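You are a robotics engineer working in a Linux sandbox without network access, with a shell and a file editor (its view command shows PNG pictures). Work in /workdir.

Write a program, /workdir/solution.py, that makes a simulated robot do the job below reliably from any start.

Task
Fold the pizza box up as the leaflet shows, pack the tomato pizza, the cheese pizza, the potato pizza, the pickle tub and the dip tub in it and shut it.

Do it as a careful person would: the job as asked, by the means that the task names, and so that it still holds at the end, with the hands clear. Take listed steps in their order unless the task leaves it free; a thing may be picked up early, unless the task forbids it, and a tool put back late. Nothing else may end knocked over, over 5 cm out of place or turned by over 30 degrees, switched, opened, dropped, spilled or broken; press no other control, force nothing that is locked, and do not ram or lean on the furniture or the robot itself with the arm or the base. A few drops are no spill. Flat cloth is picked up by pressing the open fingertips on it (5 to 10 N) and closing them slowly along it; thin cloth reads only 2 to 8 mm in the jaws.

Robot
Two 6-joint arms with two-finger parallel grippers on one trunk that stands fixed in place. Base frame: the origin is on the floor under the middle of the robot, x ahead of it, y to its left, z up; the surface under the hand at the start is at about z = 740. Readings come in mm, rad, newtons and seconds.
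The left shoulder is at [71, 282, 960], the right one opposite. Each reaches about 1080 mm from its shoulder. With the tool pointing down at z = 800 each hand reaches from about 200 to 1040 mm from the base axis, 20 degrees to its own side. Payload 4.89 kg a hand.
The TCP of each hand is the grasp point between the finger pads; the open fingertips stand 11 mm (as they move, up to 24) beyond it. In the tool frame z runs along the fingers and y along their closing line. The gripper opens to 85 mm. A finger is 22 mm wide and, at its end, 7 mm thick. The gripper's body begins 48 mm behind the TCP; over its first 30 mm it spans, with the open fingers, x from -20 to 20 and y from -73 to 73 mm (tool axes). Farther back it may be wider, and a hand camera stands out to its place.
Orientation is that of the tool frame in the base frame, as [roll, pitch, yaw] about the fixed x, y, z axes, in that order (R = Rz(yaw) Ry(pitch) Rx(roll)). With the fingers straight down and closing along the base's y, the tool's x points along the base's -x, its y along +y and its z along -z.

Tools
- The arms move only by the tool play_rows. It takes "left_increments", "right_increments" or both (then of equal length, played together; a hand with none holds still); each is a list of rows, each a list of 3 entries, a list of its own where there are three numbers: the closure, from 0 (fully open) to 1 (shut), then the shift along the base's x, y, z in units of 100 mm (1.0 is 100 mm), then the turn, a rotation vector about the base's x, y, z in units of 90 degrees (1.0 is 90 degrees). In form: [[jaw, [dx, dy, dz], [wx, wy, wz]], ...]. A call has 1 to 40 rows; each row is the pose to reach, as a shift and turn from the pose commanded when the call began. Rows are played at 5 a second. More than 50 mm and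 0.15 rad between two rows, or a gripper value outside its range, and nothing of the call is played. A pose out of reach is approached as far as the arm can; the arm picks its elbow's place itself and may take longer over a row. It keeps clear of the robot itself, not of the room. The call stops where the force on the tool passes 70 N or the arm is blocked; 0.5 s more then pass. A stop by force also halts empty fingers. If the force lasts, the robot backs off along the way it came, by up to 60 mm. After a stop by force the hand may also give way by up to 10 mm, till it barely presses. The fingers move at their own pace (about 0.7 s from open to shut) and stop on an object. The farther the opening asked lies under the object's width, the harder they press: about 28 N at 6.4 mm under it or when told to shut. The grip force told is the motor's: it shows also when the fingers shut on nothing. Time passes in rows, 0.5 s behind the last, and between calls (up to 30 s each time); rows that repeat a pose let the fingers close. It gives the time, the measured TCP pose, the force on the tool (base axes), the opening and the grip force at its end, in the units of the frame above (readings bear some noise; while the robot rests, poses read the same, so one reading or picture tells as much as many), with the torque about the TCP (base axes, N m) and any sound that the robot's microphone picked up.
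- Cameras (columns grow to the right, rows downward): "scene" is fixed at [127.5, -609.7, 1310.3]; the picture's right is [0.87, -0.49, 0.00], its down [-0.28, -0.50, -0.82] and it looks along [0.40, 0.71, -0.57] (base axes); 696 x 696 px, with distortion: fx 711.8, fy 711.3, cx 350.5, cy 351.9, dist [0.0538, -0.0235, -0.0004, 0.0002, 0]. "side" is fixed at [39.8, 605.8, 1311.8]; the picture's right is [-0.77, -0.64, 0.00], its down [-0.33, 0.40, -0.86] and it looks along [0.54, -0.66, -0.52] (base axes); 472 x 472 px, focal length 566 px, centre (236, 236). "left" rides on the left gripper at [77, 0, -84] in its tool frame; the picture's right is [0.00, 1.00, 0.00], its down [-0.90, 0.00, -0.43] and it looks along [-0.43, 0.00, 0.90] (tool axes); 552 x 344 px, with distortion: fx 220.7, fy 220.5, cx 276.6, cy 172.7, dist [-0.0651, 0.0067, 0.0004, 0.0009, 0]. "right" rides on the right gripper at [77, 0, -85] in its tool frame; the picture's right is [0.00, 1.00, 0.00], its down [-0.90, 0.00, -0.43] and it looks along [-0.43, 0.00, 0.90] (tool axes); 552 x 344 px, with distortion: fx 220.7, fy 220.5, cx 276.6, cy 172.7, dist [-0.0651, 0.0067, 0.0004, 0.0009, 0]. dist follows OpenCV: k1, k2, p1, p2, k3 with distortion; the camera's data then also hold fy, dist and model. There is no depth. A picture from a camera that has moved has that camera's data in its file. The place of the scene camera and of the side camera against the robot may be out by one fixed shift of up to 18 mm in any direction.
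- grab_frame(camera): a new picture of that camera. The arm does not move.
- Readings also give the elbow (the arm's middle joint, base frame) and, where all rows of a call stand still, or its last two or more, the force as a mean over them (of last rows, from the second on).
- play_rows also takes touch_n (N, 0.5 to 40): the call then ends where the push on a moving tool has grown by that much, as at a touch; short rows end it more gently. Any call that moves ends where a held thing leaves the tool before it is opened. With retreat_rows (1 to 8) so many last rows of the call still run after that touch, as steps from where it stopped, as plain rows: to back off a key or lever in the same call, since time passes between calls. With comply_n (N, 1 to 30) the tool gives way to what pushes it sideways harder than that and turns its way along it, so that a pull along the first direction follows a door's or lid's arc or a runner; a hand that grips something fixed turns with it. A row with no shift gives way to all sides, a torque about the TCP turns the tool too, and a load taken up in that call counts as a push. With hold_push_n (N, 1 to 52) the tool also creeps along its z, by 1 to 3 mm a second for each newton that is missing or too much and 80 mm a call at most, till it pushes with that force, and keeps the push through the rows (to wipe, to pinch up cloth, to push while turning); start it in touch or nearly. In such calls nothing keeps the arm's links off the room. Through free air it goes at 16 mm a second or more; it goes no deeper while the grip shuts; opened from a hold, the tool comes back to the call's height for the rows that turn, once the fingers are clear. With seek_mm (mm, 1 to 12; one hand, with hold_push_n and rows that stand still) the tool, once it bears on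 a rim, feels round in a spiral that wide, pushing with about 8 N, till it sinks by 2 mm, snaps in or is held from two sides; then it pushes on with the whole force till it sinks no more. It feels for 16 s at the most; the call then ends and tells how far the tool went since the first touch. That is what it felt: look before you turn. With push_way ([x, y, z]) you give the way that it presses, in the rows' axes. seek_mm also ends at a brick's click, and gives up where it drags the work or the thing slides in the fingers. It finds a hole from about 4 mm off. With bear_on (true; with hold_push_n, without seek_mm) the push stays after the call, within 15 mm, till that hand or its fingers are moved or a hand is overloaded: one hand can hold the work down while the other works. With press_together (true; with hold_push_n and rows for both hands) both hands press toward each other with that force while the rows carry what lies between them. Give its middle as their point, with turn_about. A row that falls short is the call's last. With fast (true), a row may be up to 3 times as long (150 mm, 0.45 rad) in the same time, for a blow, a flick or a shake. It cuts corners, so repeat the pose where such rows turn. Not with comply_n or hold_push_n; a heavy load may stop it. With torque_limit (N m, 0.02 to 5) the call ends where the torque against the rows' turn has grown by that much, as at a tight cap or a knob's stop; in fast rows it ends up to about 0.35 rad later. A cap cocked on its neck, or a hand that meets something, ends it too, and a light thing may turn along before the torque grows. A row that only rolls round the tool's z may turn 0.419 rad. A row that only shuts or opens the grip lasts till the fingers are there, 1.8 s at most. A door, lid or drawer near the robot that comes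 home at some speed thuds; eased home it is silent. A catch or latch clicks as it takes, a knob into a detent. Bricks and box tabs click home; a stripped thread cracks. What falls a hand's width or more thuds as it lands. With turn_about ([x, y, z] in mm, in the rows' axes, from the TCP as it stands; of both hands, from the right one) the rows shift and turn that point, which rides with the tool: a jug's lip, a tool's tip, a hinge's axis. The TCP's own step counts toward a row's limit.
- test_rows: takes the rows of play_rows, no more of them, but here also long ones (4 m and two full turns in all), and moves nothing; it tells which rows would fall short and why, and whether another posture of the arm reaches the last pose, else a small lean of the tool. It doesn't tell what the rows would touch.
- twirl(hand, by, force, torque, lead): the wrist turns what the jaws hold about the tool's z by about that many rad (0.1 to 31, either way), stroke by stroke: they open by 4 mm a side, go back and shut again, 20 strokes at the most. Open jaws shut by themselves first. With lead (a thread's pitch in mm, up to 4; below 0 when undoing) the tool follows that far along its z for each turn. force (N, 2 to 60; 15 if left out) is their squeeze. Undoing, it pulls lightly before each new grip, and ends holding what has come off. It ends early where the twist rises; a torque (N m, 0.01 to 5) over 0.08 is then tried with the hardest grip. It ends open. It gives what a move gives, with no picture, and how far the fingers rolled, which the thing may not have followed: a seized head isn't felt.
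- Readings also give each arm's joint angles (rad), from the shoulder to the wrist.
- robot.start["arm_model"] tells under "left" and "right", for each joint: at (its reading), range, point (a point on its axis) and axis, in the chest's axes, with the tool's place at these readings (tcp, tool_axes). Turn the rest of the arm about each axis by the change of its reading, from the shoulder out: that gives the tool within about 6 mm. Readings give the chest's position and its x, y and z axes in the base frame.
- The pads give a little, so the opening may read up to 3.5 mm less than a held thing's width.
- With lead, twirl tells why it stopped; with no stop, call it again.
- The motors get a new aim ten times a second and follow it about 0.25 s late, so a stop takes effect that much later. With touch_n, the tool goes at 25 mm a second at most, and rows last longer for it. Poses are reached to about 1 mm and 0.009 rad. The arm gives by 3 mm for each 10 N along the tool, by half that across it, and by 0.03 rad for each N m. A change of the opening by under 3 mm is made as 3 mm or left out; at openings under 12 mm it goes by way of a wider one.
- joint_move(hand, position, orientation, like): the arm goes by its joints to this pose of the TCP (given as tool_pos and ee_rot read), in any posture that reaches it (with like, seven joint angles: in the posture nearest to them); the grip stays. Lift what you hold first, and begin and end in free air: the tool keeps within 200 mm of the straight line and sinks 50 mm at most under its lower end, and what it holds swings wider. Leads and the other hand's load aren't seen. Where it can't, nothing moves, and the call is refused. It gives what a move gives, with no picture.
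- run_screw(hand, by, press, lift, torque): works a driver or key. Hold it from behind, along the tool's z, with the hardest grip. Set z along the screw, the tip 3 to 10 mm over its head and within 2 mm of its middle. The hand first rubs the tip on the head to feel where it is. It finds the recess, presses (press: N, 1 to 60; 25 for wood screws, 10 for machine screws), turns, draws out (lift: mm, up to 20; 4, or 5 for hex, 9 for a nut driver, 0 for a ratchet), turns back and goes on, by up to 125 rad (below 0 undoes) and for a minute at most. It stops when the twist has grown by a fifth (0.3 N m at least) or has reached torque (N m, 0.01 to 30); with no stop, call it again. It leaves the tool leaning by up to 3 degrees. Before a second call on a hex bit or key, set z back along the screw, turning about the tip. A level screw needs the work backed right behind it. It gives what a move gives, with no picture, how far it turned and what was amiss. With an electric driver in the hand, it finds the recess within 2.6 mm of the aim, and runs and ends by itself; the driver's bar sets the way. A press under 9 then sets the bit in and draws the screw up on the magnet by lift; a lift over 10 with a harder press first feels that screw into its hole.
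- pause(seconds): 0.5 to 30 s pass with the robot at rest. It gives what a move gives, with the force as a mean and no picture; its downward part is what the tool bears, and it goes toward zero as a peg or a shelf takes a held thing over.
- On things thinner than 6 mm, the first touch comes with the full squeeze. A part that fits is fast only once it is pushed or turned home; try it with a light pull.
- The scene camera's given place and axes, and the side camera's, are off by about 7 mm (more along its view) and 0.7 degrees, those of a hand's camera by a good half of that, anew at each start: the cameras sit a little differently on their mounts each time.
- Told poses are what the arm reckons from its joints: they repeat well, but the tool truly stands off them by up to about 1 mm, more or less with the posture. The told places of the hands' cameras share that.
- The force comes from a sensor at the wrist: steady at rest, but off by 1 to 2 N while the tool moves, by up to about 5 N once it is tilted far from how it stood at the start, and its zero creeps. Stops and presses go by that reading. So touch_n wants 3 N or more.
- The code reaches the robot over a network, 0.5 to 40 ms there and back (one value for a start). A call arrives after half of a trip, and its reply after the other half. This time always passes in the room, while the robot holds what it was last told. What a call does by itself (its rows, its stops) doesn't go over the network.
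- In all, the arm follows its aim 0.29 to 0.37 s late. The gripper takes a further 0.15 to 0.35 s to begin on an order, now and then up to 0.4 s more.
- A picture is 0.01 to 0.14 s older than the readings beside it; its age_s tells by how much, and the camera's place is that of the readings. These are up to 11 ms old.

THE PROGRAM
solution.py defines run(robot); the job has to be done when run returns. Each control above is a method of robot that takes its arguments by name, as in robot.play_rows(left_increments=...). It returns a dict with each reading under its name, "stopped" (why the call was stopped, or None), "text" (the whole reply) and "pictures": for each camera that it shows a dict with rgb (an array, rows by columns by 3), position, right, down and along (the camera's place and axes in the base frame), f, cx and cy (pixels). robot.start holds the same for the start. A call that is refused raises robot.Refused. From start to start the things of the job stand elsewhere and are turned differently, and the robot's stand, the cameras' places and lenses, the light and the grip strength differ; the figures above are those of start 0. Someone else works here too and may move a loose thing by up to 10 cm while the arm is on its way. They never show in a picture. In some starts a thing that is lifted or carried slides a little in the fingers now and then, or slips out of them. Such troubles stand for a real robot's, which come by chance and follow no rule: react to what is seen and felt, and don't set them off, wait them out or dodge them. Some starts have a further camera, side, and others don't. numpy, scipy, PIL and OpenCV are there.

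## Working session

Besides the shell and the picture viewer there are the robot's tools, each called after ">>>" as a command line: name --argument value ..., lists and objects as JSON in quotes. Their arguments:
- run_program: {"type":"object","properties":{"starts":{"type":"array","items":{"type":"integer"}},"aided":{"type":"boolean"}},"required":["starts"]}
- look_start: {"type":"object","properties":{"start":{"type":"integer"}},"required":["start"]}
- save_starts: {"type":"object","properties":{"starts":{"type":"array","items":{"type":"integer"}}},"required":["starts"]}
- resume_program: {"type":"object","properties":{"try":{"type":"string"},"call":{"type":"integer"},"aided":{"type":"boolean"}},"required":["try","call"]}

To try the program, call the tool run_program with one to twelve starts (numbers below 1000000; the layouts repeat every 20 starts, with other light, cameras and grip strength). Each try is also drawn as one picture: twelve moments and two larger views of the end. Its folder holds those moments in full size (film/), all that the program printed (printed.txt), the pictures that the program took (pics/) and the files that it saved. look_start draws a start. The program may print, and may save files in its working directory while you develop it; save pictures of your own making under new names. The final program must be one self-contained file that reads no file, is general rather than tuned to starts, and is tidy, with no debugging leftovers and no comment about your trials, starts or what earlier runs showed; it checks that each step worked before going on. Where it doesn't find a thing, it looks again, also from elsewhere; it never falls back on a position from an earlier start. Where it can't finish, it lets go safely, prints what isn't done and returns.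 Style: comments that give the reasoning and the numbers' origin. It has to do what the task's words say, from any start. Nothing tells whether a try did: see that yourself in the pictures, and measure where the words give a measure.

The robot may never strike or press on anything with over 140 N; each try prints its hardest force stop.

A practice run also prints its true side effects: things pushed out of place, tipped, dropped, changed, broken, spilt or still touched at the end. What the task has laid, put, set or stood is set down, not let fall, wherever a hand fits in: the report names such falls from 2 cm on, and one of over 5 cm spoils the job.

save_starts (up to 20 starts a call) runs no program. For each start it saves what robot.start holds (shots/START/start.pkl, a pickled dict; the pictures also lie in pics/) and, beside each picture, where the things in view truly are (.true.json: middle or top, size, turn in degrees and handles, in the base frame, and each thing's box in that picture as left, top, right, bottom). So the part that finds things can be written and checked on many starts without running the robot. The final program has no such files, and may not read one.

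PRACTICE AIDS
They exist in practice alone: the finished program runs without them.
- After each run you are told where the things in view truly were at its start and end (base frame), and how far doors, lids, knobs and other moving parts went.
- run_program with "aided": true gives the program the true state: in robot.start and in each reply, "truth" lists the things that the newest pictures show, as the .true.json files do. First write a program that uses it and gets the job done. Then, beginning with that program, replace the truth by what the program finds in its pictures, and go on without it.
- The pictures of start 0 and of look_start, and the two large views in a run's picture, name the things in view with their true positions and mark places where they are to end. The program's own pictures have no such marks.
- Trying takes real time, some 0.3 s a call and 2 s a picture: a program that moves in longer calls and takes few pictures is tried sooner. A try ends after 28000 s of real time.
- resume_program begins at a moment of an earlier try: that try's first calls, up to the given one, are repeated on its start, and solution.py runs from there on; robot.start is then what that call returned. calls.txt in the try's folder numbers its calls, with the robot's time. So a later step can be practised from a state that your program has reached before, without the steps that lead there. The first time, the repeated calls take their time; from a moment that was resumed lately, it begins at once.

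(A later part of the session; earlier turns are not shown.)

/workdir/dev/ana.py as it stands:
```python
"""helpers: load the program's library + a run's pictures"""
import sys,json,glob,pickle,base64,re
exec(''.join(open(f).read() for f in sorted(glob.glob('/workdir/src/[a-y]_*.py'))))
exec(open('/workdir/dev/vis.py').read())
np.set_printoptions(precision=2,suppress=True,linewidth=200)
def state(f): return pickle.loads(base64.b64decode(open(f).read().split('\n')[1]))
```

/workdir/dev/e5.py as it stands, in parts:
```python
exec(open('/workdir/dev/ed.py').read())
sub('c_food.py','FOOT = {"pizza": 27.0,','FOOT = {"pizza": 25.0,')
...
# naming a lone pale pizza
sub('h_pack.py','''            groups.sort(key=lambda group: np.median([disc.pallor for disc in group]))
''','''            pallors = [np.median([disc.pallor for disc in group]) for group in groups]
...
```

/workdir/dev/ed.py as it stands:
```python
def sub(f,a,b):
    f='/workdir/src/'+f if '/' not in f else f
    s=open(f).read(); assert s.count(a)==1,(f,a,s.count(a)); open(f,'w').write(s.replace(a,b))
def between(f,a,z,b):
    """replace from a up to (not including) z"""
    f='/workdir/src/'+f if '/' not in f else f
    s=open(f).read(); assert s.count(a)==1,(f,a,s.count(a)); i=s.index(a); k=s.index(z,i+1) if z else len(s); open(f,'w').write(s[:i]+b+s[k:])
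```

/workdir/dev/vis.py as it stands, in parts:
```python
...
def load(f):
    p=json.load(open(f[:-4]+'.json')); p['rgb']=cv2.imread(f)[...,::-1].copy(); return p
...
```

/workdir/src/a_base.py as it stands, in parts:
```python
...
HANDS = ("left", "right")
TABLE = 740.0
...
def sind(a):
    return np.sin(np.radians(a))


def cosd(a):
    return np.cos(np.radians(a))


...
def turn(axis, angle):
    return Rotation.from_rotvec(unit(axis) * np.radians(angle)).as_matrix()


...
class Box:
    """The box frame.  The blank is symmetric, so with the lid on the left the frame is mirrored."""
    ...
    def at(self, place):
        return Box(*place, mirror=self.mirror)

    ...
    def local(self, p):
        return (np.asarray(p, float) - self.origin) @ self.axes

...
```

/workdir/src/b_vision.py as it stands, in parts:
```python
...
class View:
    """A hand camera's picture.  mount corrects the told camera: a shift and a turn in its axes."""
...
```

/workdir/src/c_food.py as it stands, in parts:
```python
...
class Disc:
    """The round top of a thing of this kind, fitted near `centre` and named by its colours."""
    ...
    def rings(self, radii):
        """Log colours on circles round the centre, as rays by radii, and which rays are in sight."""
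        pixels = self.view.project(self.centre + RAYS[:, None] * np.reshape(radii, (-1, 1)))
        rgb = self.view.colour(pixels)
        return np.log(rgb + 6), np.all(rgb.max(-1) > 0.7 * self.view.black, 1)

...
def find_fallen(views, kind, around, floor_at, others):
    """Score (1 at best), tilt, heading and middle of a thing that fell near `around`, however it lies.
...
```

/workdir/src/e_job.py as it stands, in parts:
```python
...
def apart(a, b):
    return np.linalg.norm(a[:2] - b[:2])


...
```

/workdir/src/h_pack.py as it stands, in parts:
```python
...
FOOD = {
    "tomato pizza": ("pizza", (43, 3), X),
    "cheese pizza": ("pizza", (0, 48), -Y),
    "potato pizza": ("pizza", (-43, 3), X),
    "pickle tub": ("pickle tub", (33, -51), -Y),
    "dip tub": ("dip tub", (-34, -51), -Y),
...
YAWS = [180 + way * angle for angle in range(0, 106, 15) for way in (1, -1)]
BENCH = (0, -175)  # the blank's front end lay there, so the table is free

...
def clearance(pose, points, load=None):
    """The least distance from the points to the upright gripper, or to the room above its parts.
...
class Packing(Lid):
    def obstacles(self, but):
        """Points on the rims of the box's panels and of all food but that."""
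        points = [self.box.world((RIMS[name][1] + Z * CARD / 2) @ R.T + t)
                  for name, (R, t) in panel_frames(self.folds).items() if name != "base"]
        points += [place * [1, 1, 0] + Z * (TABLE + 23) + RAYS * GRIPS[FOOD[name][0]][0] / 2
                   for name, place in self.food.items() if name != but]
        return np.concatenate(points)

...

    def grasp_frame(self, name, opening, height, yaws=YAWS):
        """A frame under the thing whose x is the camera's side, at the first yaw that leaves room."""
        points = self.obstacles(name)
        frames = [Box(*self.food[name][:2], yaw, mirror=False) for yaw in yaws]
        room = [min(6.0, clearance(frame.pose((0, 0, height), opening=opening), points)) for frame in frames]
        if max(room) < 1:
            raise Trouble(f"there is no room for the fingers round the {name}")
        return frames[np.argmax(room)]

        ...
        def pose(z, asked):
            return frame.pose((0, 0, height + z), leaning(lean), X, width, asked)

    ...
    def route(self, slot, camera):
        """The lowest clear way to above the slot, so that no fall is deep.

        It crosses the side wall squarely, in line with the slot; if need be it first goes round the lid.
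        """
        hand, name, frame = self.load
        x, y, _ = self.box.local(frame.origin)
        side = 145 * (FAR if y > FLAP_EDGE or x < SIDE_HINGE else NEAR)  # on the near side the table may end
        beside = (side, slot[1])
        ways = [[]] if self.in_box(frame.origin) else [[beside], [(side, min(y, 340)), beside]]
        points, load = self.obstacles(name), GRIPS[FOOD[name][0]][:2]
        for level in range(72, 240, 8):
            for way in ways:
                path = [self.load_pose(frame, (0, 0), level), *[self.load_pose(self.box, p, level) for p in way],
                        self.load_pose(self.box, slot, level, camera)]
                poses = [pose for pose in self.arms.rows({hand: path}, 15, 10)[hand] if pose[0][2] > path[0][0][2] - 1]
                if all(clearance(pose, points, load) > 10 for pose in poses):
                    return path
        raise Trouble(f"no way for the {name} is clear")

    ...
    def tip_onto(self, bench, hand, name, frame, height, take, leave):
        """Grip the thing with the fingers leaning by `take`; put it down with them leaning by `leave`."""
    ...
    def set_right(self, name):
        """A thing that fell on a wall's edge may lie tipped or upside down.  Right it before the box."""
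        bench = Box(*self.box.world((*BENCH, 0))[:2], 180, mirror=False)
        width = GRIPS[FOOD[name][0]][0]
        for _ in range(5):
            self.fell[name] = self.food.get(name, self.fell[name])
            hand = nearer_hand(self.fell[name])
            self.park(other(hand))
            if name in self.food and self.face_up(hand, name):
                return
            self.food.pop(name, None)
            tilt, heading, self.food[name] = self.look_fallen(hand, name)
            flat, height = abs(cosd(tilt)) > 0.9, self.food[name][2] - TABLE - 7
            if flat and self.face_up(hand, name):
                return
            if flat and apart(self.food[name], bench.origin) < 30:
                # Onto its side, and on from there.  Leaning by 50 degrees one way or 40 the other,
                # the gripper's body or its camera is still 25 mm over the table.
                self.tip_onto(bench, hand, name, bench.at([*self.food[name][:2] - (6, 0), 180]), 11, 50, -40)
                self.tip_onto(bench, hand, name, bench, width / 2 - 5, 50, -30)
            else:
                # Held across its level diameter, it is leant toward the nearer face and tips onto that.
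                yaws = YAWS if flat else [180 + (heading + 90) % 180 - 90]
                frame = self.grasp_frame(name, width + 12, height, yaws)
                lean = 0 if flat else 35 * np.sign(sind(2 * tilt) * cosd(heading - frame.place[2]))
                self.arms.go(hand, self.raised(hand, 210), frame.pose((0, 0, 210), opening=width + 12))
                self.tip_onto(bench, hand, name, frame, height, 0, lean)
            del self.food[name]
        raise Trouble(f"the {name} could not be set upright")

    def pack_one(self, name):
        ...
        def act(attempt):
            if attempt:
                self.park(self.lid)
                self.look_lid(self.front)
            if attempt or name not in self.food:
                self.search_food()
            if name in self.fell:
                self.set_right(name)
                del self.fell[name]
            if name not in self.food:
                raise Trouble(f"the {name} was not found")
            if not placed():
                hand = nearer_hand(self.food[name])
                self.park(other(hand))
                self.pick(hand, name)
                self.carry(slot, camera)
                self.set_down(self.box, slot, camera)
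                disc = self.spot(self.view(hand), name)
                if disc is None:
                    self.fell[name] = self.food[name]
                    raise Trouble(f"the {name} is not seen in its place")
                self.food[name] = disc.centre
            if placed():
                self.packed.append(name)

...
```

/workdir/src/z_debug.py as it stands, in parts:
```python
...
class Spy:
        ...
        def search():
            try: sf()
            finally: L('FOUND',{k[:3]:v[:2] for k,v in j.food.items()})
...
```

>>> run_program --starts '[27,65,31,57,18,42]' --aided true

```text
start 27: the program ran to its end; ended at 1172 s after 633 calls; force stops 0; side effects: none; picture: runs/078_start27/film.png
truly, at the start (base frame, mm): pizza box middle [486.0, 135.0, 741.0], turned -156.0 degrees; tomato pizza middle [719.0, 156.0, 750.0], turned 158.0 degrees; pizza box inside top [487.0, 133.0, 743.0], turned -156.0 degrees; cheese pizza middle [759.0, 45.0, 750.0], turned 160.0 degrees; potato pizza middle [760.0, -153.0, 750.0], turned 118.0 degrees; pickle tub middle [747.0, 258.0, 750.0], turned -144.0 degrees; dip tub middle [684.0, -278.0, 750.0], turned 135.0 degrees; pizza box left side middle [588.0, 180.0, 741.0], turned to 0.0 degrees (shut 90.0, open 0.0); pizza box left front ear middle [540.0, 287.0, 741.0], turned to -0.0 degrees (shut 90.0, open 0.0); pizza box front wall middle [439.0, 241.0, 741.0], turned to -0.0 degrees (shut 90.0, open 0.0); pizza box wall top middle [428.0, 267.0, 741.0], turned to -0.0 degrees (shut 90.0, open 0.0); pizza box left back ear middle [634.0, 74.0, 741.0], turned to 0.0 degrees (shut 90.0, open 0.0); pizza box inner wall middle [417.0, 292.0, 741.0], turned to 0.0 degrees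 (shut 90.0, open 0.0); pizza box back wall middle [533.0, 28.0, 741.0], turned to -0.0 degrees (shut 90.0, open 0.0); pizza box lid flap middle [620.0, -171.0, 741.0], turned to 0.0 degrees (shut 90.0, open 0.0); pizza box right side middle [384.0, 90.0, 741.0], turned to 0.0 degrees (shut 90.0, open 0.0)
truly, at the end (base frame, mm): pizza box middle [488.0, 124.0, 741.0], turned -159.0 degrees; tomato pizza middle [448.0, 105.0, 753.0], turned -162.0 degrees; pizza box inside top [489.0, 122.0, 743.0], turned -159.0 degrees; cheese pizza middle [506.0, 81.0, 753.0], turned 94.0 degrees; potato pizza middle [427.0, 288.0, 768.0], turned 118.0 degrees; pickle tub middle [747.0, 258.0, 750.0], turned -144.0 degrees; dip tub middle [684.0, -278.0, 750.0], turned 135.0 degrees; pizza box lid flap middle [590.0, -138.0, 878.0], turned to 56.7 degrees (shut 90.0, open 0.0); pizza box lid middle [563.0, -69.0, 812.0], turned to 0.6 degrees (shut 90.0, open 0.0); pizza box left lid wing middle [636.0, -33.0, 830.0], turned to 93.7 degrees (shut 90.0, open 0.0); pizza box right lid wing middle [486.0, -92.0, 830.0], turned to 95.1 degrees (shut 90.0, open 0.0); pizza box wall top middle [456.0, 206.0, 791.0], turned to 87.9 degrees (shut 90.0, open 0.0); pizza box front wall middle [455.0, 209.0, 766.0], turned to 89.4 degrees (shut 90.0, open 0.0); pizza box inner wall middle [457.0, 203.0, 767.0], turned to 91.2 degrees (shut 90.0, open 0.0); pizza box left front ear middle [509.0, 227.0, 766.0], turned to 89.6 degrees (shut 90.0, open 0.0); pizza box right front ear middle [403.0, 185.0, 766.0], turned to 89.6 degrees (shut 90.0, open 0.0)
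truly, parts that move: pizza box left side turns from 90 (shut) to 0 (open) degrees: 0 at the start, 0 to 157.9 on the way, 89.8 at the end; pizza box left front ear turns from 90 (shut) to 0 (open) degrees: -0 at the start, -69.1 to 90.8 on the way, 89.6 at the end; pizza box front wall turns from 90 (shut) to 0 (open) degrees: -0 at the start, -0 to 90.6 on the way, 89.4 at the end; pizza box wall top turns from 90 (shut) to 0 (open) degrees: -0 at the start, -0 to 97.6 on the way, 87.9 at the end; pizza box left back ear turns from 90 (shut) to 0 (open) degrees: 0 at the start, -69.1 to 87.3 on the way, 86.4 at the end; pizza box inner wall turns from 90 (shut) to 0 (open) degrees: 0 at the start, 0 to 108 on the way, 91.2 at the end; pizza box back wall turns from 90 (shut) to 0 (open) degrees: -0 at the start, -0 to 54.4 on the way, 31 at the end; pizza box lid flap turns from 90 (shut) to 0 (open) degrees: 0 at the start, -1.3 to 57 on the way, 56.7 at the end
While trying to pack the tomato pizza: dropped on purpose.
While trying to pack the potato pizza: dropped on purpose.
While trying to pack the potato pizza: a move stopped: out of reach.
While trying to pack the potato pizza: a finger met something beside the potato pizza.
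While trying to pack the potato pizza: a move stopped: out of reach.
While putting food back: a move stopped: out of reach.
The left hand did not get clear: a move stopped: out of reach.
While trying to pack the potato pizza: a move stopped: out of reach.
While trying to pack the potato pizza: a move stopped: out of reach.
FAILED in pack could not pack the potato pizza

start 65: the program ran to its end; ended at 881 s after 486 calls; force stops 0; side effects: none; picture: runs/078_start65/film.png
truly, at the start (base frame, mm): pizza box middle [507.0, 94.0, 741.0], turned -165.0 degrees; tomato pizza middle [696.0, 180.0, 750.0], turned 115.0 degrees; pizza box inside top [507.0, 92.0, 743.0], turned -165.0 degrees; cheese pizza middle [676.0, 277.0, 750.0], turned -91.0 degrees; potato pizza middle [772.0, -50.0, 750.0], turned -148.0 degrees; pickle tub middle [744.0, 32.0, 750.0], turned -11.0 degrees; dip tub middle [745.0, -145.0, 750.0], turned -101.0 degrees; pizza box left front ear middle [583.0, 236.0, 741.0], turned to -0.0 degrees (shut 90.0, open 0.0); pizza box inner wall middle [461.0, 259.0, 741.0], turned to 0.0 degrees (shut 90.0, open 0.0); pizza box left lid wing middle [665.0, -102.0, 741.0], turned to 0.0 degrees (shut 90.0, open 0.0); pizza box wall top middle [469.0, 233.0, 741.0], turned to -0.0 degrees (shut 90.0, open 0.0); pizza box front wall middle [476.0, 206.0, 741.0], turned to -0.0 degrees (shut 90.0, open 0.0); pizza box left side middle [614.0, 123.0, 741.0], turned to 0.0 degrees (shut 90.0, open 0.0); pizza box lid flap middle [595.0, -228.0, 741.0], turned to 0.0 degrees (shut 90.0, open 0.0); pizza box lid middle [567.0, -125.0, 741.0], turned to 0.0 degrees (shut 90.0, open 0.0); pizza box left back ear middle [645.0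, 12.0, 741.0], turned to 0.0 degrees (shut 90.0, open 0.0)
truly, at the end (base frame, mm): pizza box middle [505.0, 98.0, 741.0], turned -166.0 degrees; tomato pizza middle [464.0, 86.0, 753.0], turned 129.0 degrees; pizza box inside top [505.0, 97.0, 743.0], turned -166.0 degrees; cheese pizza middle [516.0, 54.0, 753.0], turned -167.0 degrees; potato pizza middle [547.0, 108.0, 753.0], turned -133.0 degrees; pickle tub middle [462.0, 141.0, 753.0], turned -84.0 degrees; dip tub middle [527.0, 157.0, 753.0], turned 176.0 degrees; pizza box wall top middle [483.0, 184.0, 791.0], turned to 87.0 degrees (shut 90.0, open 0.0); pizza box front wall middle [483.0, 187.0, 766.0], turned to 89.4 degrees (shut 90.0, open 0.0); pizza box lid flap middle [485.0, 176.0, 770.0], turned to 86.8 degrees (shut 90.0, open 0.0); pizza box back wall middle [527.0, 8.0, 766.0], turned to 87.4 degrees (shut 90.0, open 0.0); pizza box inner wall middle [484.0, 181.0, 767.0], turned to 92.1 degrees (shut 90.0, open 0.0); pizza box right front ear middle [428.0, 170.0, 766.0], turned to 89.6 degrees (shut 90.0, open 0.0); pizza box left front ear middle [539.0, 198.0, 766.0], turned to 89.6 degrees (shut 90.0, open 0.0); pizza box left back ear middle [583.0, 27.0, 766.0], turned to 89.4 degrees (shut 90.0, open 0.0); pizza box right back ear middle [469.0, -2.0, 766.0], turned to 89.4 degrees (shut 90.0, open 0.0)
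truly, parts that move: pizza box left front ear turns from 90 (shut) to 0 (open) degrees: -0 at the start, -68.3 to 92.9 on the way, 89.6 at the end; pizza box inner wall turns from 90 (shut) to 0 (open) degrees: 0 at the start, 0 to 108.6 on the way, 92.1 at the end; pizza box left lid wing turns from 90 (shut) to 0 (open) degrees: 0 at the start, 0 to 172 on the way, 92.6 at the end; pizza box wall top turns from 90 (shut) to 0 (open) degrees: -0 at the start, -0 to 97.5 on the way, 87 at the end; pizza box front wall turns from 90 (shut) to 0 (open) degrees: -0 at the start, -0.1 to 90.5 on the way, 89.4 at the end; pizza box left side turns from 90 (shut) to 0 (open) degrees: 0 at the start, 0 to 157.7 on the way, 90 at the end; pizza box lid flap turns from 90 (shut) to 0 (open) degrees: 0 at the start, -1.3 to 102.9 on the way, 86.8 at the end; pizza box lid turns from 90 (shut) to 0 (open) degrees: 0 at the start, -1.5 to 92.8 on the way, 92.8 at the end
While trying to pack the pickle tub: dropped on purpose.
While trying to pack the dip tub: dropped on purpose.
ALL DONE 486 calls

start 31: the program ran to its end; ended at 874 s after 469 calls; force stops 0; side effects: cheese pizza was let fall 3 cm into its place; picture: runs/078_start31/film.png
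truly, at the start (base frame, mm): pizza box middle [424.0, 160.0, 741.0], turned 7.0 degrees; tomato pizza middle [699.0, 132.0, 750.0], turned 115.0 degrees; pizza box inside top [423.0, 161.0, 743.0], turned 7.0 degrees; cheese pizza middle [646.0, 26.0, 750.0], turned -10.0 degrees; potato pizza middle [597.0, -68.0, 750.0], turned -82.0 degrees; pickle tub middle [720.0, 227.0, 750.0], turned 50.0 degrees; dip tub middle [650.0, -208.0, 750.0], turned -101.0 degrees; pizza box right back ear middle [520.0, 288.0, 741.0], turned to 0.0 degrees (shut 90.0, open 0.0); small croquette middle [470.0, -365.0, 759.0], turned -90.0 degrees; pizza box right lid wing middle [496.0, 401.0, 741.0], turned to 0.0 degrees (shut 90.0, open 0.0); pizza box right side middle [534.0, 173.0, 741.0], turned to -0.0 degrees (shut 90.0, open 0.0); chicken bite middle [392.0, -360.0, 758.0], turned -90.0 degrees; cheese potato price card middle [782.0, 518.0, 781.0], turned -90.0 degrees; pizza box inner wall middle [445.0, -11.0, 741.0], turned to 0.0 degrees (shut 90.0, open 0.0); pizza box back wall middle [409.0, 275.0, 741.0], turned to -0.0 degrees (shut 90.0, open 0.0); pizza box wall top middle [441.0, 17.0, 741.0], turned to 0.0 degrees (shut 90.0, open 0.0)
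truly, at the end (base frame, mm): pizza box middle [423.0, 160.0, 741.0], turned 7.0 degrees; tomato pizza middle [378.0, 158.0, 753.0], turned 134.0 degrees; pizza box inside top [423.0, 161.0, 743.0], turned 7.0 degrees; cheese pizza middle [525.0, 168.0, 768.0], turned 87.0 degrees; potato pizza middle [597.0, -68.0, 750.0], turned -82.0 degrees; pickle tub middle [720.0, 227.0, 750.0], turned 50.0 degrees; dip tub middle [650.0, -208.0, 750.0], turned -101.0 degrees; pizza box lid flap middle [390.0, 443.0, 872.0], turned to 57.4 degrees (shut 90.0, open 0.0); pizza box right lid wing middle [479.0, 370.0, 827.0], turned to 96.0 degrees (shut 90.0, open 0.0); pizza box left lid wing middle [320.0, 352.0, 827.0], turned to 94.1 degrees (shut 90.0, open 0.0); pizza box lid middle [399.0, 367.0, 809.0], turned to -1.1 degrees (shut 90.0, open 0.0); pizza box wall top middle [433.0, 72.0, 791.0], turned to 87.5 degrees (shut 90.0, open 0.0); pizza box front wall middle [433.0, 68.0, 766.0], turned to 89.4 degrees (shut 90.0, open 0.0); pizza box inner wall middle [432.0, 76.0, 767.0], turned to 91.6 degrees (shut 90.0, open 0.0); pizza box left front ear middle [376.0, 65.0, 766.0], turned to 89.6 degrees (shut 90.0, open 0.0); pizza box right front ear middle [490.0, 78.0, 766.0], turned to 89.6 degrees (shut 90.0, open 0.0)
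truly, parts that move: pizza box right back ear turns from 90 (shut) to 0 (open) degrees: 0 at the start, -71.3 to 86.3 on the way, 86.1 at the end; pizza box right lid wing turns from 90 (shut) to 0 (open) degrees: 0 at the start, -0.3 to 172 on the way, 96 at the end; pizza box right side turns from 90 (shut) to 0 (open) degrees: -0 at the start, -0 to 158.6 on the way, 89.9 at the end; pizza box inner wall turns from 90 (shut) to 0 (open) degrees: 0 at the start, 0 to 108.8 on the way, 91.6 at the end; pizza box back wall turns from 90 (shut) to 0 (open) degrees: -0 at the start, -0 to 54.1 on the way, 30.7 at the end; pizza box wall top turns from 90 (shut) to 0 (open) degrees: 0 at the start, 0 to 97.7 on the way, 87.5 at the end; pizza box left side turns from 90 (shut) to 0 (open) degrees: -0 at the start, -0 to 158.7 on the way, 89.9 at the end; pizza box front wall turns from 90 (shut) to 0 (open) degrees: -0 at the start, -0.1 to 90.5 on the way, 89.4 at the end
While trying to pack the tomato pizza: dropped on purpose.
While trying to pack the cheese pizza: dropped on purpose.
While trying to pack the cheese pizza: there is no room for the fingers round the cheese pizza.
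While trying to pack the cheese pizza: there is no room for the fingers round the cheese pizza.
While trying to pack the cheese pizza: there is no room for the fingers round the cheese pizza.
While trying to pack the cheese pizza: there is no room for the fingers round the cheese pizza.
While trying to pack the cheese pizza: there is no room for the fingers round the cheese pizza.
FAILED in pack could not pack the cheese pizza

start 57: the program ran to its end; ended at 820 s after 444 calls; force stops 0; side effects: potato pizza was let fall 5 cm into its place; picture: runs/078_start57/film.png
truly, at the start (base frame, mm): pizza box middle [539.0, -31.0, 741.0], turned 151.0 degrees; tomato pizza middle [762.0, 76.0, 750.0], turned -131.0 degrees; pizza box inside top [538.0, -33.0, 743.0], turned 151.0 degrees; cheese pizza middle [772.0, -31.0, 750.0], turned -175.0 degrees; potato pizza middle [756.0, -135.0, 750.0], turned 139.0 degrees; pickle tub middle [700.0, 183.0, 750.0], turned 69.0 degrees; dip tub middle [662.0, -303.0, 750.0], turned -118.0 degrees; pizza box right front ear middle [498.0, 125.0, 741.0], turned to -0.0 degrees (shut 90.0, open 0.0); pizza box wall top middle [608.0, 95.0, 741.0], turned to -0.0 degrees (shut 90.0, open 0.0); pizza box inner wall middle [622.0, 119.0, 741.0], turned to 0.0 degrees (shut 90.0, open 0.0); pizza box front wall middle [595.0, 71.0, 741.0], turned to -0.0 degrees (shut 90.0, open 0.0); pizza box right side middle [441.0, 23.0, 741.0], turned to 0.0 degrees (shut 90.0, open 0.0); pizza box left lid wing middle [515.0, -282.0, 741.0], turned to 0.0 degrees (shut 90.0, open 0.0); pizza box left back ear middle [579.0, -186.0, 741.0], turned to 0.0 degrees (shut 90.0, open 0.0); pizza box left front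 ear middle [693.0, 18.0, 741.0], turned to -0.0 degrees (shut 90.0, open 0.0); small croquette middle [520.0, -465.0, 759.0], turned -90.0 degrees
truly, at the end (base frame, mm): pizza box middle [539.0, -31.0, 741.0], turned 152.0 degrees; tomato pizza middle [499.0, -14.0, 753.0], turned -155.0 degrees; pizza box inside top [538.0, -33.0, 743.0], turned 152.0 degrees; cheese pizza middle [516.0, -73.0, 753.0], turned 67.0 degrees; potato pizza middle [583.0, -78.0, 770.0], turned 89.0 degrees; pickle tub middle [700.0, 183.0, 750.0], turned 69.0 degrees; dip tub middle [662.0, -303.0, 750.0], turned -118.0 degrees; pizza box lid flap middle [408.0, -275.0, 884.0], turned to 56.3 degrees (shut 90.0, open 0.0); pizza box lid middle [442.0, -212.0, 815.0], turned to 3.8 degrees (shut 90.0, open 0.0); pizza box left lid wing middle [517.0, -243.0, 833.0], turned to 94.5 degrees (shut 90.0, open 0.0); pizza box right lid wing middle [375.0, -167.0, 833.0], turned to 95.2 degrees (shut 90.0, open 0.0); pizza box wall top middle [580.0, 47.0, 791.0], turned to 88.7 degrees (shut 90.0, open 0.0); pizza box front wall middle [582.0, 50.0, 766.0], turned to 89.4 degrees (shut 90.0, open 0.0); pizza box inner wall middle [579.0, 44.0, 767.0], turned to 90.5 degrees (shut 90.0, open 0.0); pizza box right front ear middle [530.0, 74.0, 766.0], turned to 89.6 degrees (shut 90.0, open 0.0); pizza box left front ear middle [631.0, 20.0, 766.0], turned to 89.6 degrees (shut 90.0, open 0.0)
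truly, parts that move: pizza box right front ear turns from 90 (shut) to 0 (open) degrees: -0 at the start, -70 to 91.7 on the way, 89.6 at the end; pizza box wall top turns from 90 (shut) to 0 (open) degrees: -0 at the start, -0 to 97.7 on the way, 88.7 at the end; pizza box inner wall turns from 90 (shut) to 0 (open) degrees: 0 at the start, 0 to 108.6 on the way, 90.5 at the end; pizza box front wall turns from 90 (shut) to 0 (open) degrees: -0 at the start, -0.1 to 90.6 on the way, 89.4 at the end; pizza box right side turns from 90 (shut) to 0 (open) degrees: 0 at the start, 0 to 158.2 on the way, 89.9 at the end; pizza box left lid wing turns from 90 (shut) to 0 (open) degrees: 0 at the start, 0 to 172 on the way, 94.5 at the end; pizza box left back ear turns from 90 (shut) to 0 (open) degrees: 0 at the start, -71.6 to 87.2 on the way, 85.8 at the end; pizza box left front ear turns from 90 (shut) to 0 (open) degrees: -0 at the start, -71.7 to 90.9 on the way, 89.6 at the end
While trying to pack the potato pizza: dropped on purpose.
While trying to pack the potato pizza: there is no room for the fingers round the potato pizza.
While trying to pack the potato pizza: there is no room for the fingers round the potato pizza.
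While trying to pack the potato pizza: there is no room for the fingers round the potato pizza.
While trying to pack the potato pizza: there is no room for the fingers round the potato pizza.
While trying to pack the potato pizza: there is no room for the fingers round the potato pizza.
FAILED in pack could not pack the potato pizza

start 18: the program ran to its end; ended at 1002 s after 552 calls; force stops 0; side effects: none; picture: runs/078_start18/film.png
truly, at the start (base frame, mm): pizza box middle [425.0, 13.0, 741.0], turned -172.0 degrees; tomato pizza middle [654.0, 37.0, 750.0], turned 163.0 degrees; pizza box inside top [425.0, 11.0, 743.0], turned -172.0 degrees; cheese pizza middle [772.0, 215.0, 750.0], turned -157.0 degrees; potato pizza middle [660.0, -104.0, 750.0], turned 22.0 degrees; pickle tub middle [670.0, 165.0, 750.0], turned -70.0 degrees; dip tub middle [665.0, -192.0, 750.0], turned -120.0 degrees; leaflet middle [834.0, -78.0, 873.0], turned -90.0 degrees; pizza box left lid wing middle [557.0, -201.0, 741.0], turned to 0.0 degrees (shut 90.0, open 0.0); pizza box left front ear middle [518.0, 145.0, 741.0], turned to -0.0 degrees (shut 90.0, open 0.0); pizza box left back ear middle [551.0, -86.0, 741.0], turned to 0.0 degrees (shut 90.0, open 0.0); pizza box inner wall middle [401.0, 183.0, 741.0], turned to 0.0 degrees (shut 90.0, open 0.0); pizza box lid middle [456.0, -212.0, 741.0], turned to 0.0 degrees (shut 90.0, open 0.0); pizza box wall top middle [405.0, 156.0, 741.0], turned to -0.0 degrees (shut 90.0, open 0.0); pizza box left side middle [535.0, 28.0, 741.0], turned to 0.0 degrees (shut 90.0, open 0.0); pizza box front wall middle [409.0, 128.0, 741.0], turned to -0.0 degrees (shut 90.0, open 0.0)
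truly, at the end (base frame, mm): pizza box middle [425.0, 10.0, 741.0], turned -174.0 degrees; tomato pizza middle [381.0, 2.0, 753.0], turned 176.0 degrees; pizza box inside top [425.0, 9.0, 743.0], turned -174.0 degrees; cheese pizza middle [406.0, 184.0, 750.0], turned -29.0 degrees; potato pizza middle [660.0, -104.0, 750.0], turned 22.0 degrees; pickle tub middle [670.0, 165.0, 750.0], turned -70.0 degrees; dip tub middle [665.0, -192.0, 750.0], turned -120.0 degrees; pizza box lid flap middle [455.0, -264.0, 885.0], turned to 56.6 degrees (shut 90.0, open 0.0); pizza box lid middle [448.0, -193.0, 816.0], turned to 2.1 degrees (shut 90.0, open 0.0); pizza box left lid wing middle [526.0, -176.0, 834.0], turned to 95.5 degrees (shut 90.0, open 0.0); pizza box right lid wing middle [367.0, -194.0, 834.0], turned to 95.1 degrees (shut 90.0, open 0.0); pizza box wall top middle [415.0, 98.0, 791.0], turned to 87.8 degrees (shut 90.0, open 0.0); pizza box front wall middle [415.0, 102.0, 766.0], turned to 89.4 degrees (shut 90.0, open 0.0); small croquette middle [470.0, -415.0, 759.0], turned -90.0 degrees; pizza box inner wall middle [416.0, 95.0, 767.0], turned to 91.4 degrees (shut 90.0, open 0.0); pizza box right front ear middle [358.0, 92.0, 766.0], turned to 89.6 degrees (shut 90.0, open 0.0)
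truly, parts that move: pizza box left lid wing turns from 90 (shut) to 0 (open) degrees: 0 at the start, 0 to 172 on the way, 95.5 at the end; pizza box left front ear turns from 90 (shut) to 0 (open) degrees: -0 at the start, -69.3 to 93.2 on the way, 89.6 at the end; pizza box left back ear turns from 90 (shut) to 0 (open) degrees: 0 at the start, -69.3 to 87.4 on the way, 85.8 at the end; pizza box inner wall turns from 90 (shut) to 0 (open) degrees: 0 at the start, 0 to 105.7 on the way, 91.4 at the end; pizza box lid turns from 90 (shut) to 0 (open) degrees: 0 at the start, -0.2 to 14.5 on the way, 2.1 at the end; pizza box wall top turns from 90 (shut) to 0 (open) degrees: -0 at the start, -0 to 97.6 on the way, 87.8 at the end; pizza box left side turns from 90 (shut) to 0 (open) degrees: 0 at the start, 0 to 158 on the way, 90.1 at the end; pizza box front wall turns from 90 (shut) to 0 (open) degrees: -0 at the start, -0.1 to 90.6 on the way, 89.4 at the end
While trying to pack the tomato pizza: dropped on purpose.
While trying to pack the cheese pizza: dropped on purpose.
While trying to pack the cheese pizza: the cheese pizza slipped out.
While trying to pack the cheese pizza: the cheese pizza is no longer there.
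While trying to pack the cheese pizza: the cheese pizza is no longer there.
While trying to pack the cheese pizza: the cheese pizza was not found.
While trying to pack the cheese pizza: the cheese pizza was not found.
FAILED in pack could not pack the cheese pizza

start 42: the program ran to its end; ended at 710 s after 370 calls; force stops 0; side effects: cheese pizza was let fall 3 cm into its place; picture: runs/078_start42/film.png
truly, at the start (base frame, mm): pizza box middle [527.0, 181.0, 741.0], turned -173.0 degrees; tomato pizza middle [766.0, 62.0, 750.0], turned 146.0 degrees; pizza box inside top [527.0, 179.0, 743.0], turned -173.0 degrees; cheese pizza middle [736.0, 246.0, 750.0], turned -105.0 degrees; potato pizza middle [774.0, -49.0, 750.0], turned -147.0 degrees; pickle tub middle [722.0, 147.0, 750.0], turned 159.0 degrees; dip tub middle [645.0, -249.0, 750.0], turned -90.0 degrees; pizza box lid flap middle [569.0, -150.0, 741.0], turned to 0.0 degrees (shut 90.0, open 0.0); pizza box left front ear middle [623.0, 311.0, 741.0], turned to -0.0 degrees (shut 90.0, open 0.0); small croquette middle [520.0, -365.0, 759.0], turned -90.0 degrees; pizza box lid middle [556.0, -45.0, 741.0], turned to 0.0 degrees (shut 90.0, open 0.0); cheese potato price card middle [832.0, 518.0, 781.0], turned -90.0 degrees; pizza box left side middle [638.0, 195.0, 741.0], turned to 0.0 degrees (shut 90.0, open 0.0); pizza box wall top middle [509.0, 324.0, 741.0], turned to -0.0 degrees (shut 90.0, open 0.0); pizza box inner wall middle [506.0, 351.0, 741.0], turned to 0.0 degrees (shut 90.0, open 0.0); pizza box left lid wing middle [656.0, -35.0, 741.0], turned to 0.0 degrees (shut 90.0, open 0.0)
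truly, at the end (base frame, mm): pizza box middle [526.0, 182.0, 741.0], turned -173.0 degrees; tomato pizza middle [484.0, 176.0, 753.0], turned 153.0 degrees; pizza box inside top [527.0, 181.0, 743.0], turned -173.0 degrees; cheese pizza middle [594.0, 144.0, 769.0], turned -89.0 degrees; potato pizza middle [774.0, -49.0, 750.0], turned -147.0 degrees; pickle tub middle [722.0, 147.0, 750.0], turned 159.0 degrees; dip tub middle [645.0, -249.0, 750.0], turned -90.0 degrees; pizza box lid flap middle [558.0, -88.0, 889.0], turned to 56.4 degrees (shut 90.0, open 0.0); pizza box lid middle [550.0, -20.0, 818.0], turned to 3.9 degrees (shut 90.0, open 0.0); pizza box left lid wing middle [629.0, -2.0, 836.0], turned to 93.9 degrees (shut 90.0, open 0.0); pizza box right lid wing middle [469.0, -21.0, 836.0], turned to 95.2 degrees (shut 90.0, open 0.0); pizza box wall top middle [516.0, 270.0, 791.0], turned to 88.2 degrees (shut 90.0, open 0.0); pizza box front wall middle [516.0, 274.0, 766.0], turned to 89.4 degrees (shut 90.0, open 0.0); pizza box inner wall middle [517.0, 267.0, 767.0], turned to 90.9 degrees (shut 90.0, open 0.0); pizza box left front ear middle [573.0, 277.0, 766.0], turned to 89.6 degrees (shut 90.0, open 0.0); pizza box right front ear middle [459.0, 264.0, 766.0], turned to 89.6 degrees (shut 90.0, open 0.0)
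truly, parts that move: pizza box lid flap turns from 90 (shut) to 0 (open) degrees: 0 at the start, -2.1 to 56.5 on the way, 56.4 at the end; pizza box left front ear turns from 90 (shut) to 0 (open) degrees: -0 at the start, -69.2 to 92.9 on the way, 89.6 at the end; pizza box lid turns from 90 (shut) to 0 (open) degrees: 0 at the start, -1.5 to 13.4 on the way, 3.9 at the end; pizza box left side turns from 90 (shut) to 0 (open) degrees: 0 at the start, 0 to 157.9 on the way, 90.1 at the end; pizza box wall top turns from 90 (shut) to 0 (open) degrees: -0 at the start, -0 to 97.6 on the way, 88.2 at the end; pizza box inner wall turns from 90 (shut) to 0 (open) degrees: 0 at the start, 0 to 108.9 on the way, 90.9 at the end; pizza box left lid wing turns from 90 (shut) to 0 (open) degrees: 0 at the start, 0 to 172 on the way, 93.9 at the end; pizza box right side turns from 90 (shut) to 0 (open) degrees: 0 at the start, 0 to 159.1 on the way, 89.9 at the end
While trying to pack the cheese pizza: dropped on purpose.
While trying to pack the cheese pizza: there is no room for the fingers round the cheese pizza.
While trying to pack the cheese pizza: there is no room for the fingers round the cheese pizza.
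While trying to pack the cheese pizza: there is no room for the fingers round the cheese pizza.
While trying to pack the cheese pizza: there is no room for the fingers round the cheese pizza.
While trying to pack the cheese pizza: there is no room for the fingers round the cheese pizza.
FAILED in pack could not pack the cheese pizza
```

```bash
cd /workdir
for s in 27 65 31 57 18 42; do echo "== $s"; grep -E "FALLEN" runs/078_start$s/log.txt | sed -E 's/([0-9])\.[0-9]?([] ])/\1\2/g; s/  */ /g; s/\[ /[/g; s/ \]/]/g' | cut -c1-130 | awk '!s[$4 $7 $8 $NF]++' | head -7; done; echo HOLDOFF; cat runs/078_start*/log.txt | grep HOLDOFF | awk '{print $4}' | sort -n | tail -3
```

```text
== 27
265 527 FALLEN tomato pizza 0.55 50 189 [-63 -0 28] true [-59 -0 29] 48
289 569 FALLEN tomato pizza 0.98 168 -15 [-0 -173 15] true [-0 -174 10] 0
384 725 FALLEN potato pizza 0.52 192 6 [-13 -9 18] true [-11 -10 13] 180
409 770 FALLEN potato pizza 0.96 171 -9 [-1 -172 14] true [0 -173 10] 180
462 870 FALLEN potato pizza 0.95 171 9 [-7 -175 14] true [-6 -177 10] 180
504 949 FALLEN potato pizza 0.95 174 -21 [-7 -179 12] true [-5 -179 10] 180
550 1033 FALLEN potato pizza 0.81 84 0 [-7 -173 27] true [-6 -172 28] 85
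== 65
310 575 FALLEN pickle tub 0.76 183 18 [-147 -53 11] true [-147 -51 10] 180
335 616 FALLEN pickle tub 0.74 177 -21 [0 -177 11] true [-0 -174 10] 180
371 681 FALLEN pickle tub 0.80 151 -15 [3 -177 19] true [1 -174 10] 0
394 722 FALLEN pickle tub 0.83 -3 -9 [3 -177 10] true [3 -176 10] 0
== 31
317 589 FALLEN cheese pizza 0.73 96 174 [-102 -5 29] true [-102 -3 28] 85
457 854 FALLEN cheese pizza 0.69 93 174 [-102 -5 29] true [-102 -3 28] 85
== 57
302 562 FALLEN potato pizza 0.53 59 189 [-65 18 29] true [-60 19 30] 62
372 687 FALLEN potato pizza 0.54 60 189 [-62 18 29] true [-60 19 30] 62
432 802 FALLEN potato pizza 0.53 60 183 [-63 18 29] true [-60 19 30] 62
== 18
259 509 FALLEN tomato pizza 0.70 186 12 [-4 -7 15] true [-5 -6 13] 180
291 560 FALLEN tomato pizza 0.94 186 -15 [1 -173 12] true [0 -175 10] 180
337 631 FALLEN tomato pizza 0.95 162 -15 [3 -175 18] true [1 -174 10] 0
404 735 FALLEN cheese pizza 0.99 177 -21 [-161 56 11] true [-162 56 10] 180
455 828 FALLEN cheese pizza 0.98 171 -21 [-1 -174 14] true [-1 -175 10] 180
== 42
HOLDOFF
4.9
4.9
5.0
```

```bash
cd /workdir; echo "== 27"; grep -E "out of reach|touch" runs/078_start27/log.txt | sed -n '/tip_onto\|move_load\|grip\|let_go\|withdraw/p' | sed -E 's/([0-9])\.[0-9]?([] ])/\1\2/g; s/  */ /g; s/\[ /[/g; s/ \]/]/g; s/out of reach, approached as far as the arm can//' | cut -c1-220 | head -14; echo "== 18"; sed -n '/STEP pack/,$p' runs/078_start18/log.txt | grep -E "FALLEN|SPOT cheese|FOUND|lost|touch" | sed -E 's/([0-9])\.[0-9]?([] ])/\1\2/g; s/  */ /g; s/\[ /[/g; s/ \]/]/g; s/array//g; s/stopped in.*//' | cut -c1-160 | tail -26
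```

```text
== 27
277 551 move_load l [1 -175 6] F[2 2 0] w51.2/2 touch
397 752 move_load l [-0 -174 8] F[-0 0 -0] w50.5/3 touch
420 791 move_load l [-0 -175 43] F[-2 -0 -1] w50.8/2 ! left hand : row 11 (row 11: the arm would meet the robot's body; short by 2 mm and 0.105 rad)
467 882 grip l [-3 -176 17] F[2 2 -1] w69.3/0 touch
515 971 move_load l [-0 -176 42] F[-3 -1 -0] w50.2/2 ! left hand : row 11 (row 11: the arm would meet the robot's body; short by 1 mm and 0.07 rad)
516 972 move_load l [-0 -175 47] F[-2 -0 -0] w50.2/2 ! left hand : row 1 (row 1: the arm would meet the robot's body; short by 22 mm and 0 rad)
521 979 let_go l [2 -177 53] F[-2 -0 -0] w75.6/0 ! left hand : row 1 (row 1: the arm would meet the robot's body; short by 45 mm and 0 rad)
561 1051 move_load l [-1 -174 54] F[-2 -0 0] w50.8/2 ! left hand : row 5 (row 5: the arm would meet the robot's body; short by 12 mm and 0.105 rad)
566 1061 move_load l [-0 -175 17] F[-0 0 -0] w50.8/2 touch
614 1144 move_load l [-0 -174 54] F[-2 -0 -0] w50.8/2 ! left hand : row 5 (row 5: the arm would meet the robot's body; short by 12 mm and 0.105 rad)
619 1153 move_load l [-0 -175 11] F[-0 0 -0] w50.8/2 touch
== 18
248 488 FOUND {'pot': ([658.4, -104]), 'che': ([771.7, 214]), 'pic': ([668.8, 164]), 'dip': ([663 , -191])}
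259 509 FALLEN tomato pizza 0.70 186 12 [-4 -7 15] true [-5 -6 13] 180
266 524 grip l [-5 -7 8] F[0 -0 -0] w50.8/1 lost 
277 540 move_load l [-0 -175 4] F[0 -0 0] w58.8/0 touch
291 560 FALLEN tomato pizza 0.94 186 -15 [1 -173 12] true [0 -175 10] 180
307 587 move_load l [-1 -175 20] F[-0 -0 -2] w49.7/1 touch
325 614 move_load l [-0 -174 5] F[-0 0 -0] w49.7/1 touch
337 631 FALLEN tomato pizza 0.95 162 -15 [3 -175 18] true [1 -174 10] 0
366 673 SPOT cheese pizza pale pizza [771 214] true [772 215 750] box [-368 -164 10] {'tilt': 0}
368 674 SPOT cheese pizza pale pizza [771 214] true [772 215 750] box [-368 -164 10] {'tilt': 0}
391 710 FOUND {'tom': ([381.6, 1]), 'pot': ([659 , -103]), 'che': ([592.2, -27]), 'pic': ([669.2, 164]), 'dip': ([663.4, -191])}
394 721 SPOT cheese pizza None None true [592 -28 750] box [-162 56 10] {'tilt': 180}
404 735 FALLEN cheese pizza 0.99 177 -21 [-161 56 11] true [-162 56 10] 180
406 740 SPOT cheese pizza None None true [592 -28 750] box [-162 56 10] {'tilt': 180}
416 758 move_load r [-0 -175 43] F[0 0 0] w49.1/0 lost 
442 806 FOUND {'tom': ([381.6, 1]), 'pot': ([658.5, -103]), 'che': ([405.3, 183]), 'pic': ([668.8, 164]), 'dip': ([663.3, -191])}
445 815 SPOT cheese pizza None None true [406 184 750] box [-1 -175 10] {'tilt': 180}
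455 828 FALLEN cheese pizza 0.98 171 -21 [-1 -174 14] true [-1 -175 10] 180
457 834 SPOT cheese pizza pale pizza [405 182] true [406 184 750] box [-1 -175 10] {'tilt': 180}
460 838 SPOT cheese pizza pale pizza [404 182] true [406 184 750] box [-1 -175 10] {'tilt': 180}
462 839 SPOT cheese pizza None None true [406 184 750] box [-1 -175 10] {'tilt': 180}
486 880 FOUND {'tom': ([381.6, 1]), 'pot': ([658.6, -103]), 'che': ([405.3, 183]), 'pic': ([669 , 164]), 'dip': ([663.3, -191])}
490 892 SPOT cheese pizza pale pizza [404 182] true [406 184 750] box [-1 -175 10] {'tilt': 180}
492 893 SPOT cheese pizza None None true [406 184 750] box [-1 -175 10] {'tilt': 180}
516 936 FOUND {'tom': ([381.6, 1]), 'pot': ([658.8, -104]), 'pic': ([668.6, 164]), 'dip': ([663.2, -191])}
540 984 FOUND {'tom': ([381.6, 1]), 'pot': ([658.4, -103]), 'pic': ([668.9, 164]), 'dip': ([663.4, -191])}
```

```bash
cd /workdir; cat > dev/t_face2.py <<'E'
exec(open('/workdir/dev/ana.py').read())
# close views (camera 150..165 over the table) of pizzas: middle against crust
out={}
for R in sorted(glob.glob('runs/07[4678]_start*')):
    f0=glob.glob(R+'/state_pack.txt')
    if not f0: continue
    d=state(f0[0]); T=[]
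    for l in open(R+'/log.txt'):
        m=re.search(r"SPOT (\w+) pizza .*true \[\s*([-\d.]+)\s+([-\d.]+)\s+([-\d.]+)\s*\].*'tilt': (\d+)",l)
        if m: T.append((m[1],np.array([float(m[k]) for k in (2,3,4)]),int(m[5])))
    # keep only places whose tilt is unambiguous
    for f in sorted(glob.glob(R+'/pics/*.png')):
        h=f.split('_')[-1][:-4]; p=json.load(open(f[:-4]+'.json'))
        if h not in HANDS or not 140<p['position'][2]-TABLE<160: continue
        tip=np.array(p['position'])+ (np.array(p['along'])*[1,1,0])/0.43*77
        near=[t for t in T if apart(t[1],tip)<8]
        if not near: continue
        v=View(load(f),h,d['mounts'][h]); name,c,tilt=min(near,key=lambda t:apart(t[1],tip))
        D=Disc(v,'pizza',c+[0,0,7.5]); 
        mid,rim=(np.median(D.rings(28.5*np.array(s))[0],(0,1)) for s in (np.linspace(.1,.64,10),(.86,.92)))
        r,y=-np.diff(mid)+np.diff(rim)
        amb=len({t[2] for t in near})>1
        out.setdefault((name,'amb' if amb else tilt),[]).append((R[5:8]+'_'+R.split('start')[1],f.split('/')[-1][:3],D.name and D.name[:4],round(r,2),round(y,2)))
for k,v in sorted(out.items(),key=str):
    if k[1]==0: a=np.array([x[3:] for x in v]); print(k,len(v),'red',np.percentile(a[:,0],[0,10,50,90,100]),'sum',np.percentile(a.sum(1),[0,10,50,90,100]),'unnamed',sum(x[2] is None for x in v))
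    else: print(k,' '.join('%s/%s:%s,%.2f,%.2f'%x for x in v))
E
python dev/t_face2.py
```

```text
('cheese', 'amb') 078_18/493:None,-0.04,-0.02 078_18/506:pale,-0.06,0.00 078_18/511:None,-0.02,-0.01 078_18/542:None,-0.03,-0.04
('cheese', 0) 26 red [-0.17 -0.15 -0.11 -0.07  0.08] sum [-0.2  -0.17 -0.14 -0.08  0.3 ] unnamed 3
('cheese', 180) 078_18/440:None,-0.00,-0.01 078_18/453:None,0.00,0.02
('potato', 'amb') 078_27/333:toma,0.46,0.04 078_27/459:None,0.05,0.08
('potato', 0) 18 red [-0.24 -0.23 -0.21 -0.19 -0.18] sum [-0.47 -0.45 -0.43 -0.4  -0.39] unnamed 0
('potato', 180) 078_27/433:None,0.03,0.10 078_27/514:None,0.04,0.10 078_27/546:None,0.05,0.10 078_27/558:None,0.05,0.14
('tomato', 'amb') 077_86/338:None,-0.01,0.03 078_18/335:None,0.06,0.13 078_18/383:toma,0.48,0.09 078_18/388:toma,0.47,0.13 078_27/339:toma,0.44,0.03
('tomato', 0) 25 red [0.42 0.43 0.46 0.49 0.51] sum [0.37 0.38 0.44 0.5  0.52] unnamed 0
('tomato', 180) 077_86/311:None,0.02,-0.02 078_18/301:None,-0.01,0.01
```

```bash
cd /workdir; python - <<'E'
exec(open('dev/ed.py').read())
f='h_pack.py'
sub(f,'''    def grasp_frame(self, name, opening, height, yaws=YAWS):
        """A frame under the thing whose x is the camera's side, at the first yaw that leaves room."""
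        points = self.obstacles(name)
        frames = [Box(*self.food[name][:2], yaw, mirror=False) for yaw in yaws]
        room = [min(6.0, clearance(frame.pose((0, 0, height), opening=opening), points)) for frame in frames]
''','''    def grasp_frame(self, name, opening, height, yaws=YAWS, shifts=(0,), enough=6.0):
        """A frame under the thing whose x is the camera's side: the first that leaves enough room."""
        points = self.obstacles(name)
        frames = [Box(*(self.food[name] + shift * turn(Z, yaw)[:, 0])[:2], yaw, mirror=False)
                  for yaw in yaws for shift in shifts]
        room = [min(enough, clearance(frame.pose((0, 0, height), opening=opening), points)) for frame in frames]
''')
sub(f,'''BENCH = (0, -175)  # the blank's front end lay there, so the table is free''','''BENCH = (-35, -170)  # the blank's front end lay there, so the table is free''')
sub(f,'''        It crosses the side wall squarely, in line with the slot; if need be it first goes round the lid.
''','''        It crosses the side wall where no food lies behind it; if need be it first goes round the lid.
''')
sub(f,"beside = (side, slot[1])","beside = (side, min(slot[1], 0))")
sub(f,'''                # Onto its side, and on from there.  Leaning by 50 degrees one way or 40 the other,
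                # the gripper's body or its camera is still 25 mm over the table.
                self.tip_onto(bench, hand, name, bench.at([*self.food[name][:2] - (6, 0), 180]), 11, 50, -40)
                self.tip_onto(bench, hand, name, bench, width / 2 - 5, 50, -30)
''','''                # Onto its side, and on from there.  At 52 degrees the gripper's body is still 24 mm
                # over the table; at more than 30 the other way, the arm would meet the trunk.
                self.tip_onto(bench, hand, name, bench.at([*self.food[name][:2] - (6, 0), 180]), 11, 52, -30)
                self.tip_onto(bench, hand, name, bench, width / 2 - 5, 52, -22)
''')
sub(f,'''                yaws = YAWS if flat else [180 + (heading + 90) % 180 - 90]
                frame = self.grasp_frame(name, width + 12, height, yaws)
                lean = 0 if flat else 35 * np.sign(sind(2 * tilt) * cosd(heading - frame.place[2]))
''','''                # Beside a wall, the pads (22 mm wide) may sit 8 mm and 20 degrees off that diameter.
                yaws = YAWS if flat else (heading + 90) % 180 + 90 + np.array([0, 10, -10, 20, -20])
                frame = self.grasp_frame(name, width + 12, height, yaws, (0, 4, -4, 8, -8), 4.0)
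                lean = 0 if flat else 30 * np.sign(sind(2 * tilt) * cosd(heading - frame.place[2]))
''')
sub(f,'''                self.set_right(name)
                del self.fell[name]
''','''                self.set_right(name)
''')
E
cat > dev/t_room.py <<'E'
exec(open('/workdir/dev/ana.py').read())
for R in ('078_start31','078_start57','078_start42'):
    d=state('runs/%s/state_pack.txt'%R); f=sorted(glob.glob('runs/%s/fall_*.pkl'%R))
    if not f: print(R,'no fall views'); continue
    name,t,vd,around,food,pl,mi=pickle.load(open(f[-1],'rb')); vs=[]
    for x in vd: v=View.__new__(View); v.__dict__=x; vs.append(v)
    j=Packing.__new__(Packing); j.box=Box(*pl,mirror=mi); j.folds=d['folds']; j.food=food
    sc,tilt,heading,j.food[name]=find_fallen(vs,FOOD[name][0],around,j.floor,list(food.values()))
    try: fr=j.grasp_frame(name,70,j.food[name][2]-TABLE-7,(heading+90)%180+90+np.array([0,10,-10,20,-20]),(0,4,-4,8,-8),4.0); print(R,tilt,heading,fr.place,fr.local(j.food[name]),clearance(fr.pose((0,0,j.food[name][2]-TABLE-7),opening=70),j.obstacles(name)))
    except Trouble as e: print(R,e)
E
python dev/t_room.py; sed -n '/STEP pack/,$p' runs/078_start42/log.txt | grep -E "FOUND|SPOT cheese|carry" | sed -E 's/([0-9])\.[0-9]?([] ])/\1\2/g; s/  */ /g; s/array//g' | cut -c1-170 | head -7
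```

```text
078_start31 93 174 [529.05 166.17 184.  ] [ 4.    0.   28.98] 6.659240738240101
078_start57 60 183 [582.66 -77.14 163.  ] [-4.    0.   29.65] 6.622646356588242
078_start42 no fall views
214 417 FOUND {'tom': ([766.3, 61]), 'pot': ([774.7, -48]), 'che': ([737.9, 246]), 'pic': ([723.2, 147]), 'dip': ([ 645.4, -249 ])}
238 455 SPOT cheese pizza pale pizza [737 247] true [736 246 750] box [-215 -37 10 ] {'tilt': 0}
240 456 SPOT cheese pizza pale pizza [737 248] true [736 246 750] box [-215 -37 10 ] {'tilt': 0}
248 468 carry l [-64 48 80] F[-0 0 0] w85.2/0 
269 509 FOUND {'tom': ([486 , 178]), 'pot': ([774.5, -48]), 'che': ([606.9, 157]), 'pic': ([723.1, 147 ]), 'dip': ([ 645.3, -249])}
291 555 FOUND {'tom': ([486 , 178]), 'pot': ([774.8, -48]), 'che': ([607.6, 158]), 'pic': ([723.2, 147]), 'dip': ([ 645.2, -249])}
313 597 FOUND {'tom': ([486 , 178]), 'pot': ([774.6, -49]), 'che': ([607.4, 157]), 'pic': ([723.2, 147]), 'dip': ([ 645.4, -249])}
```

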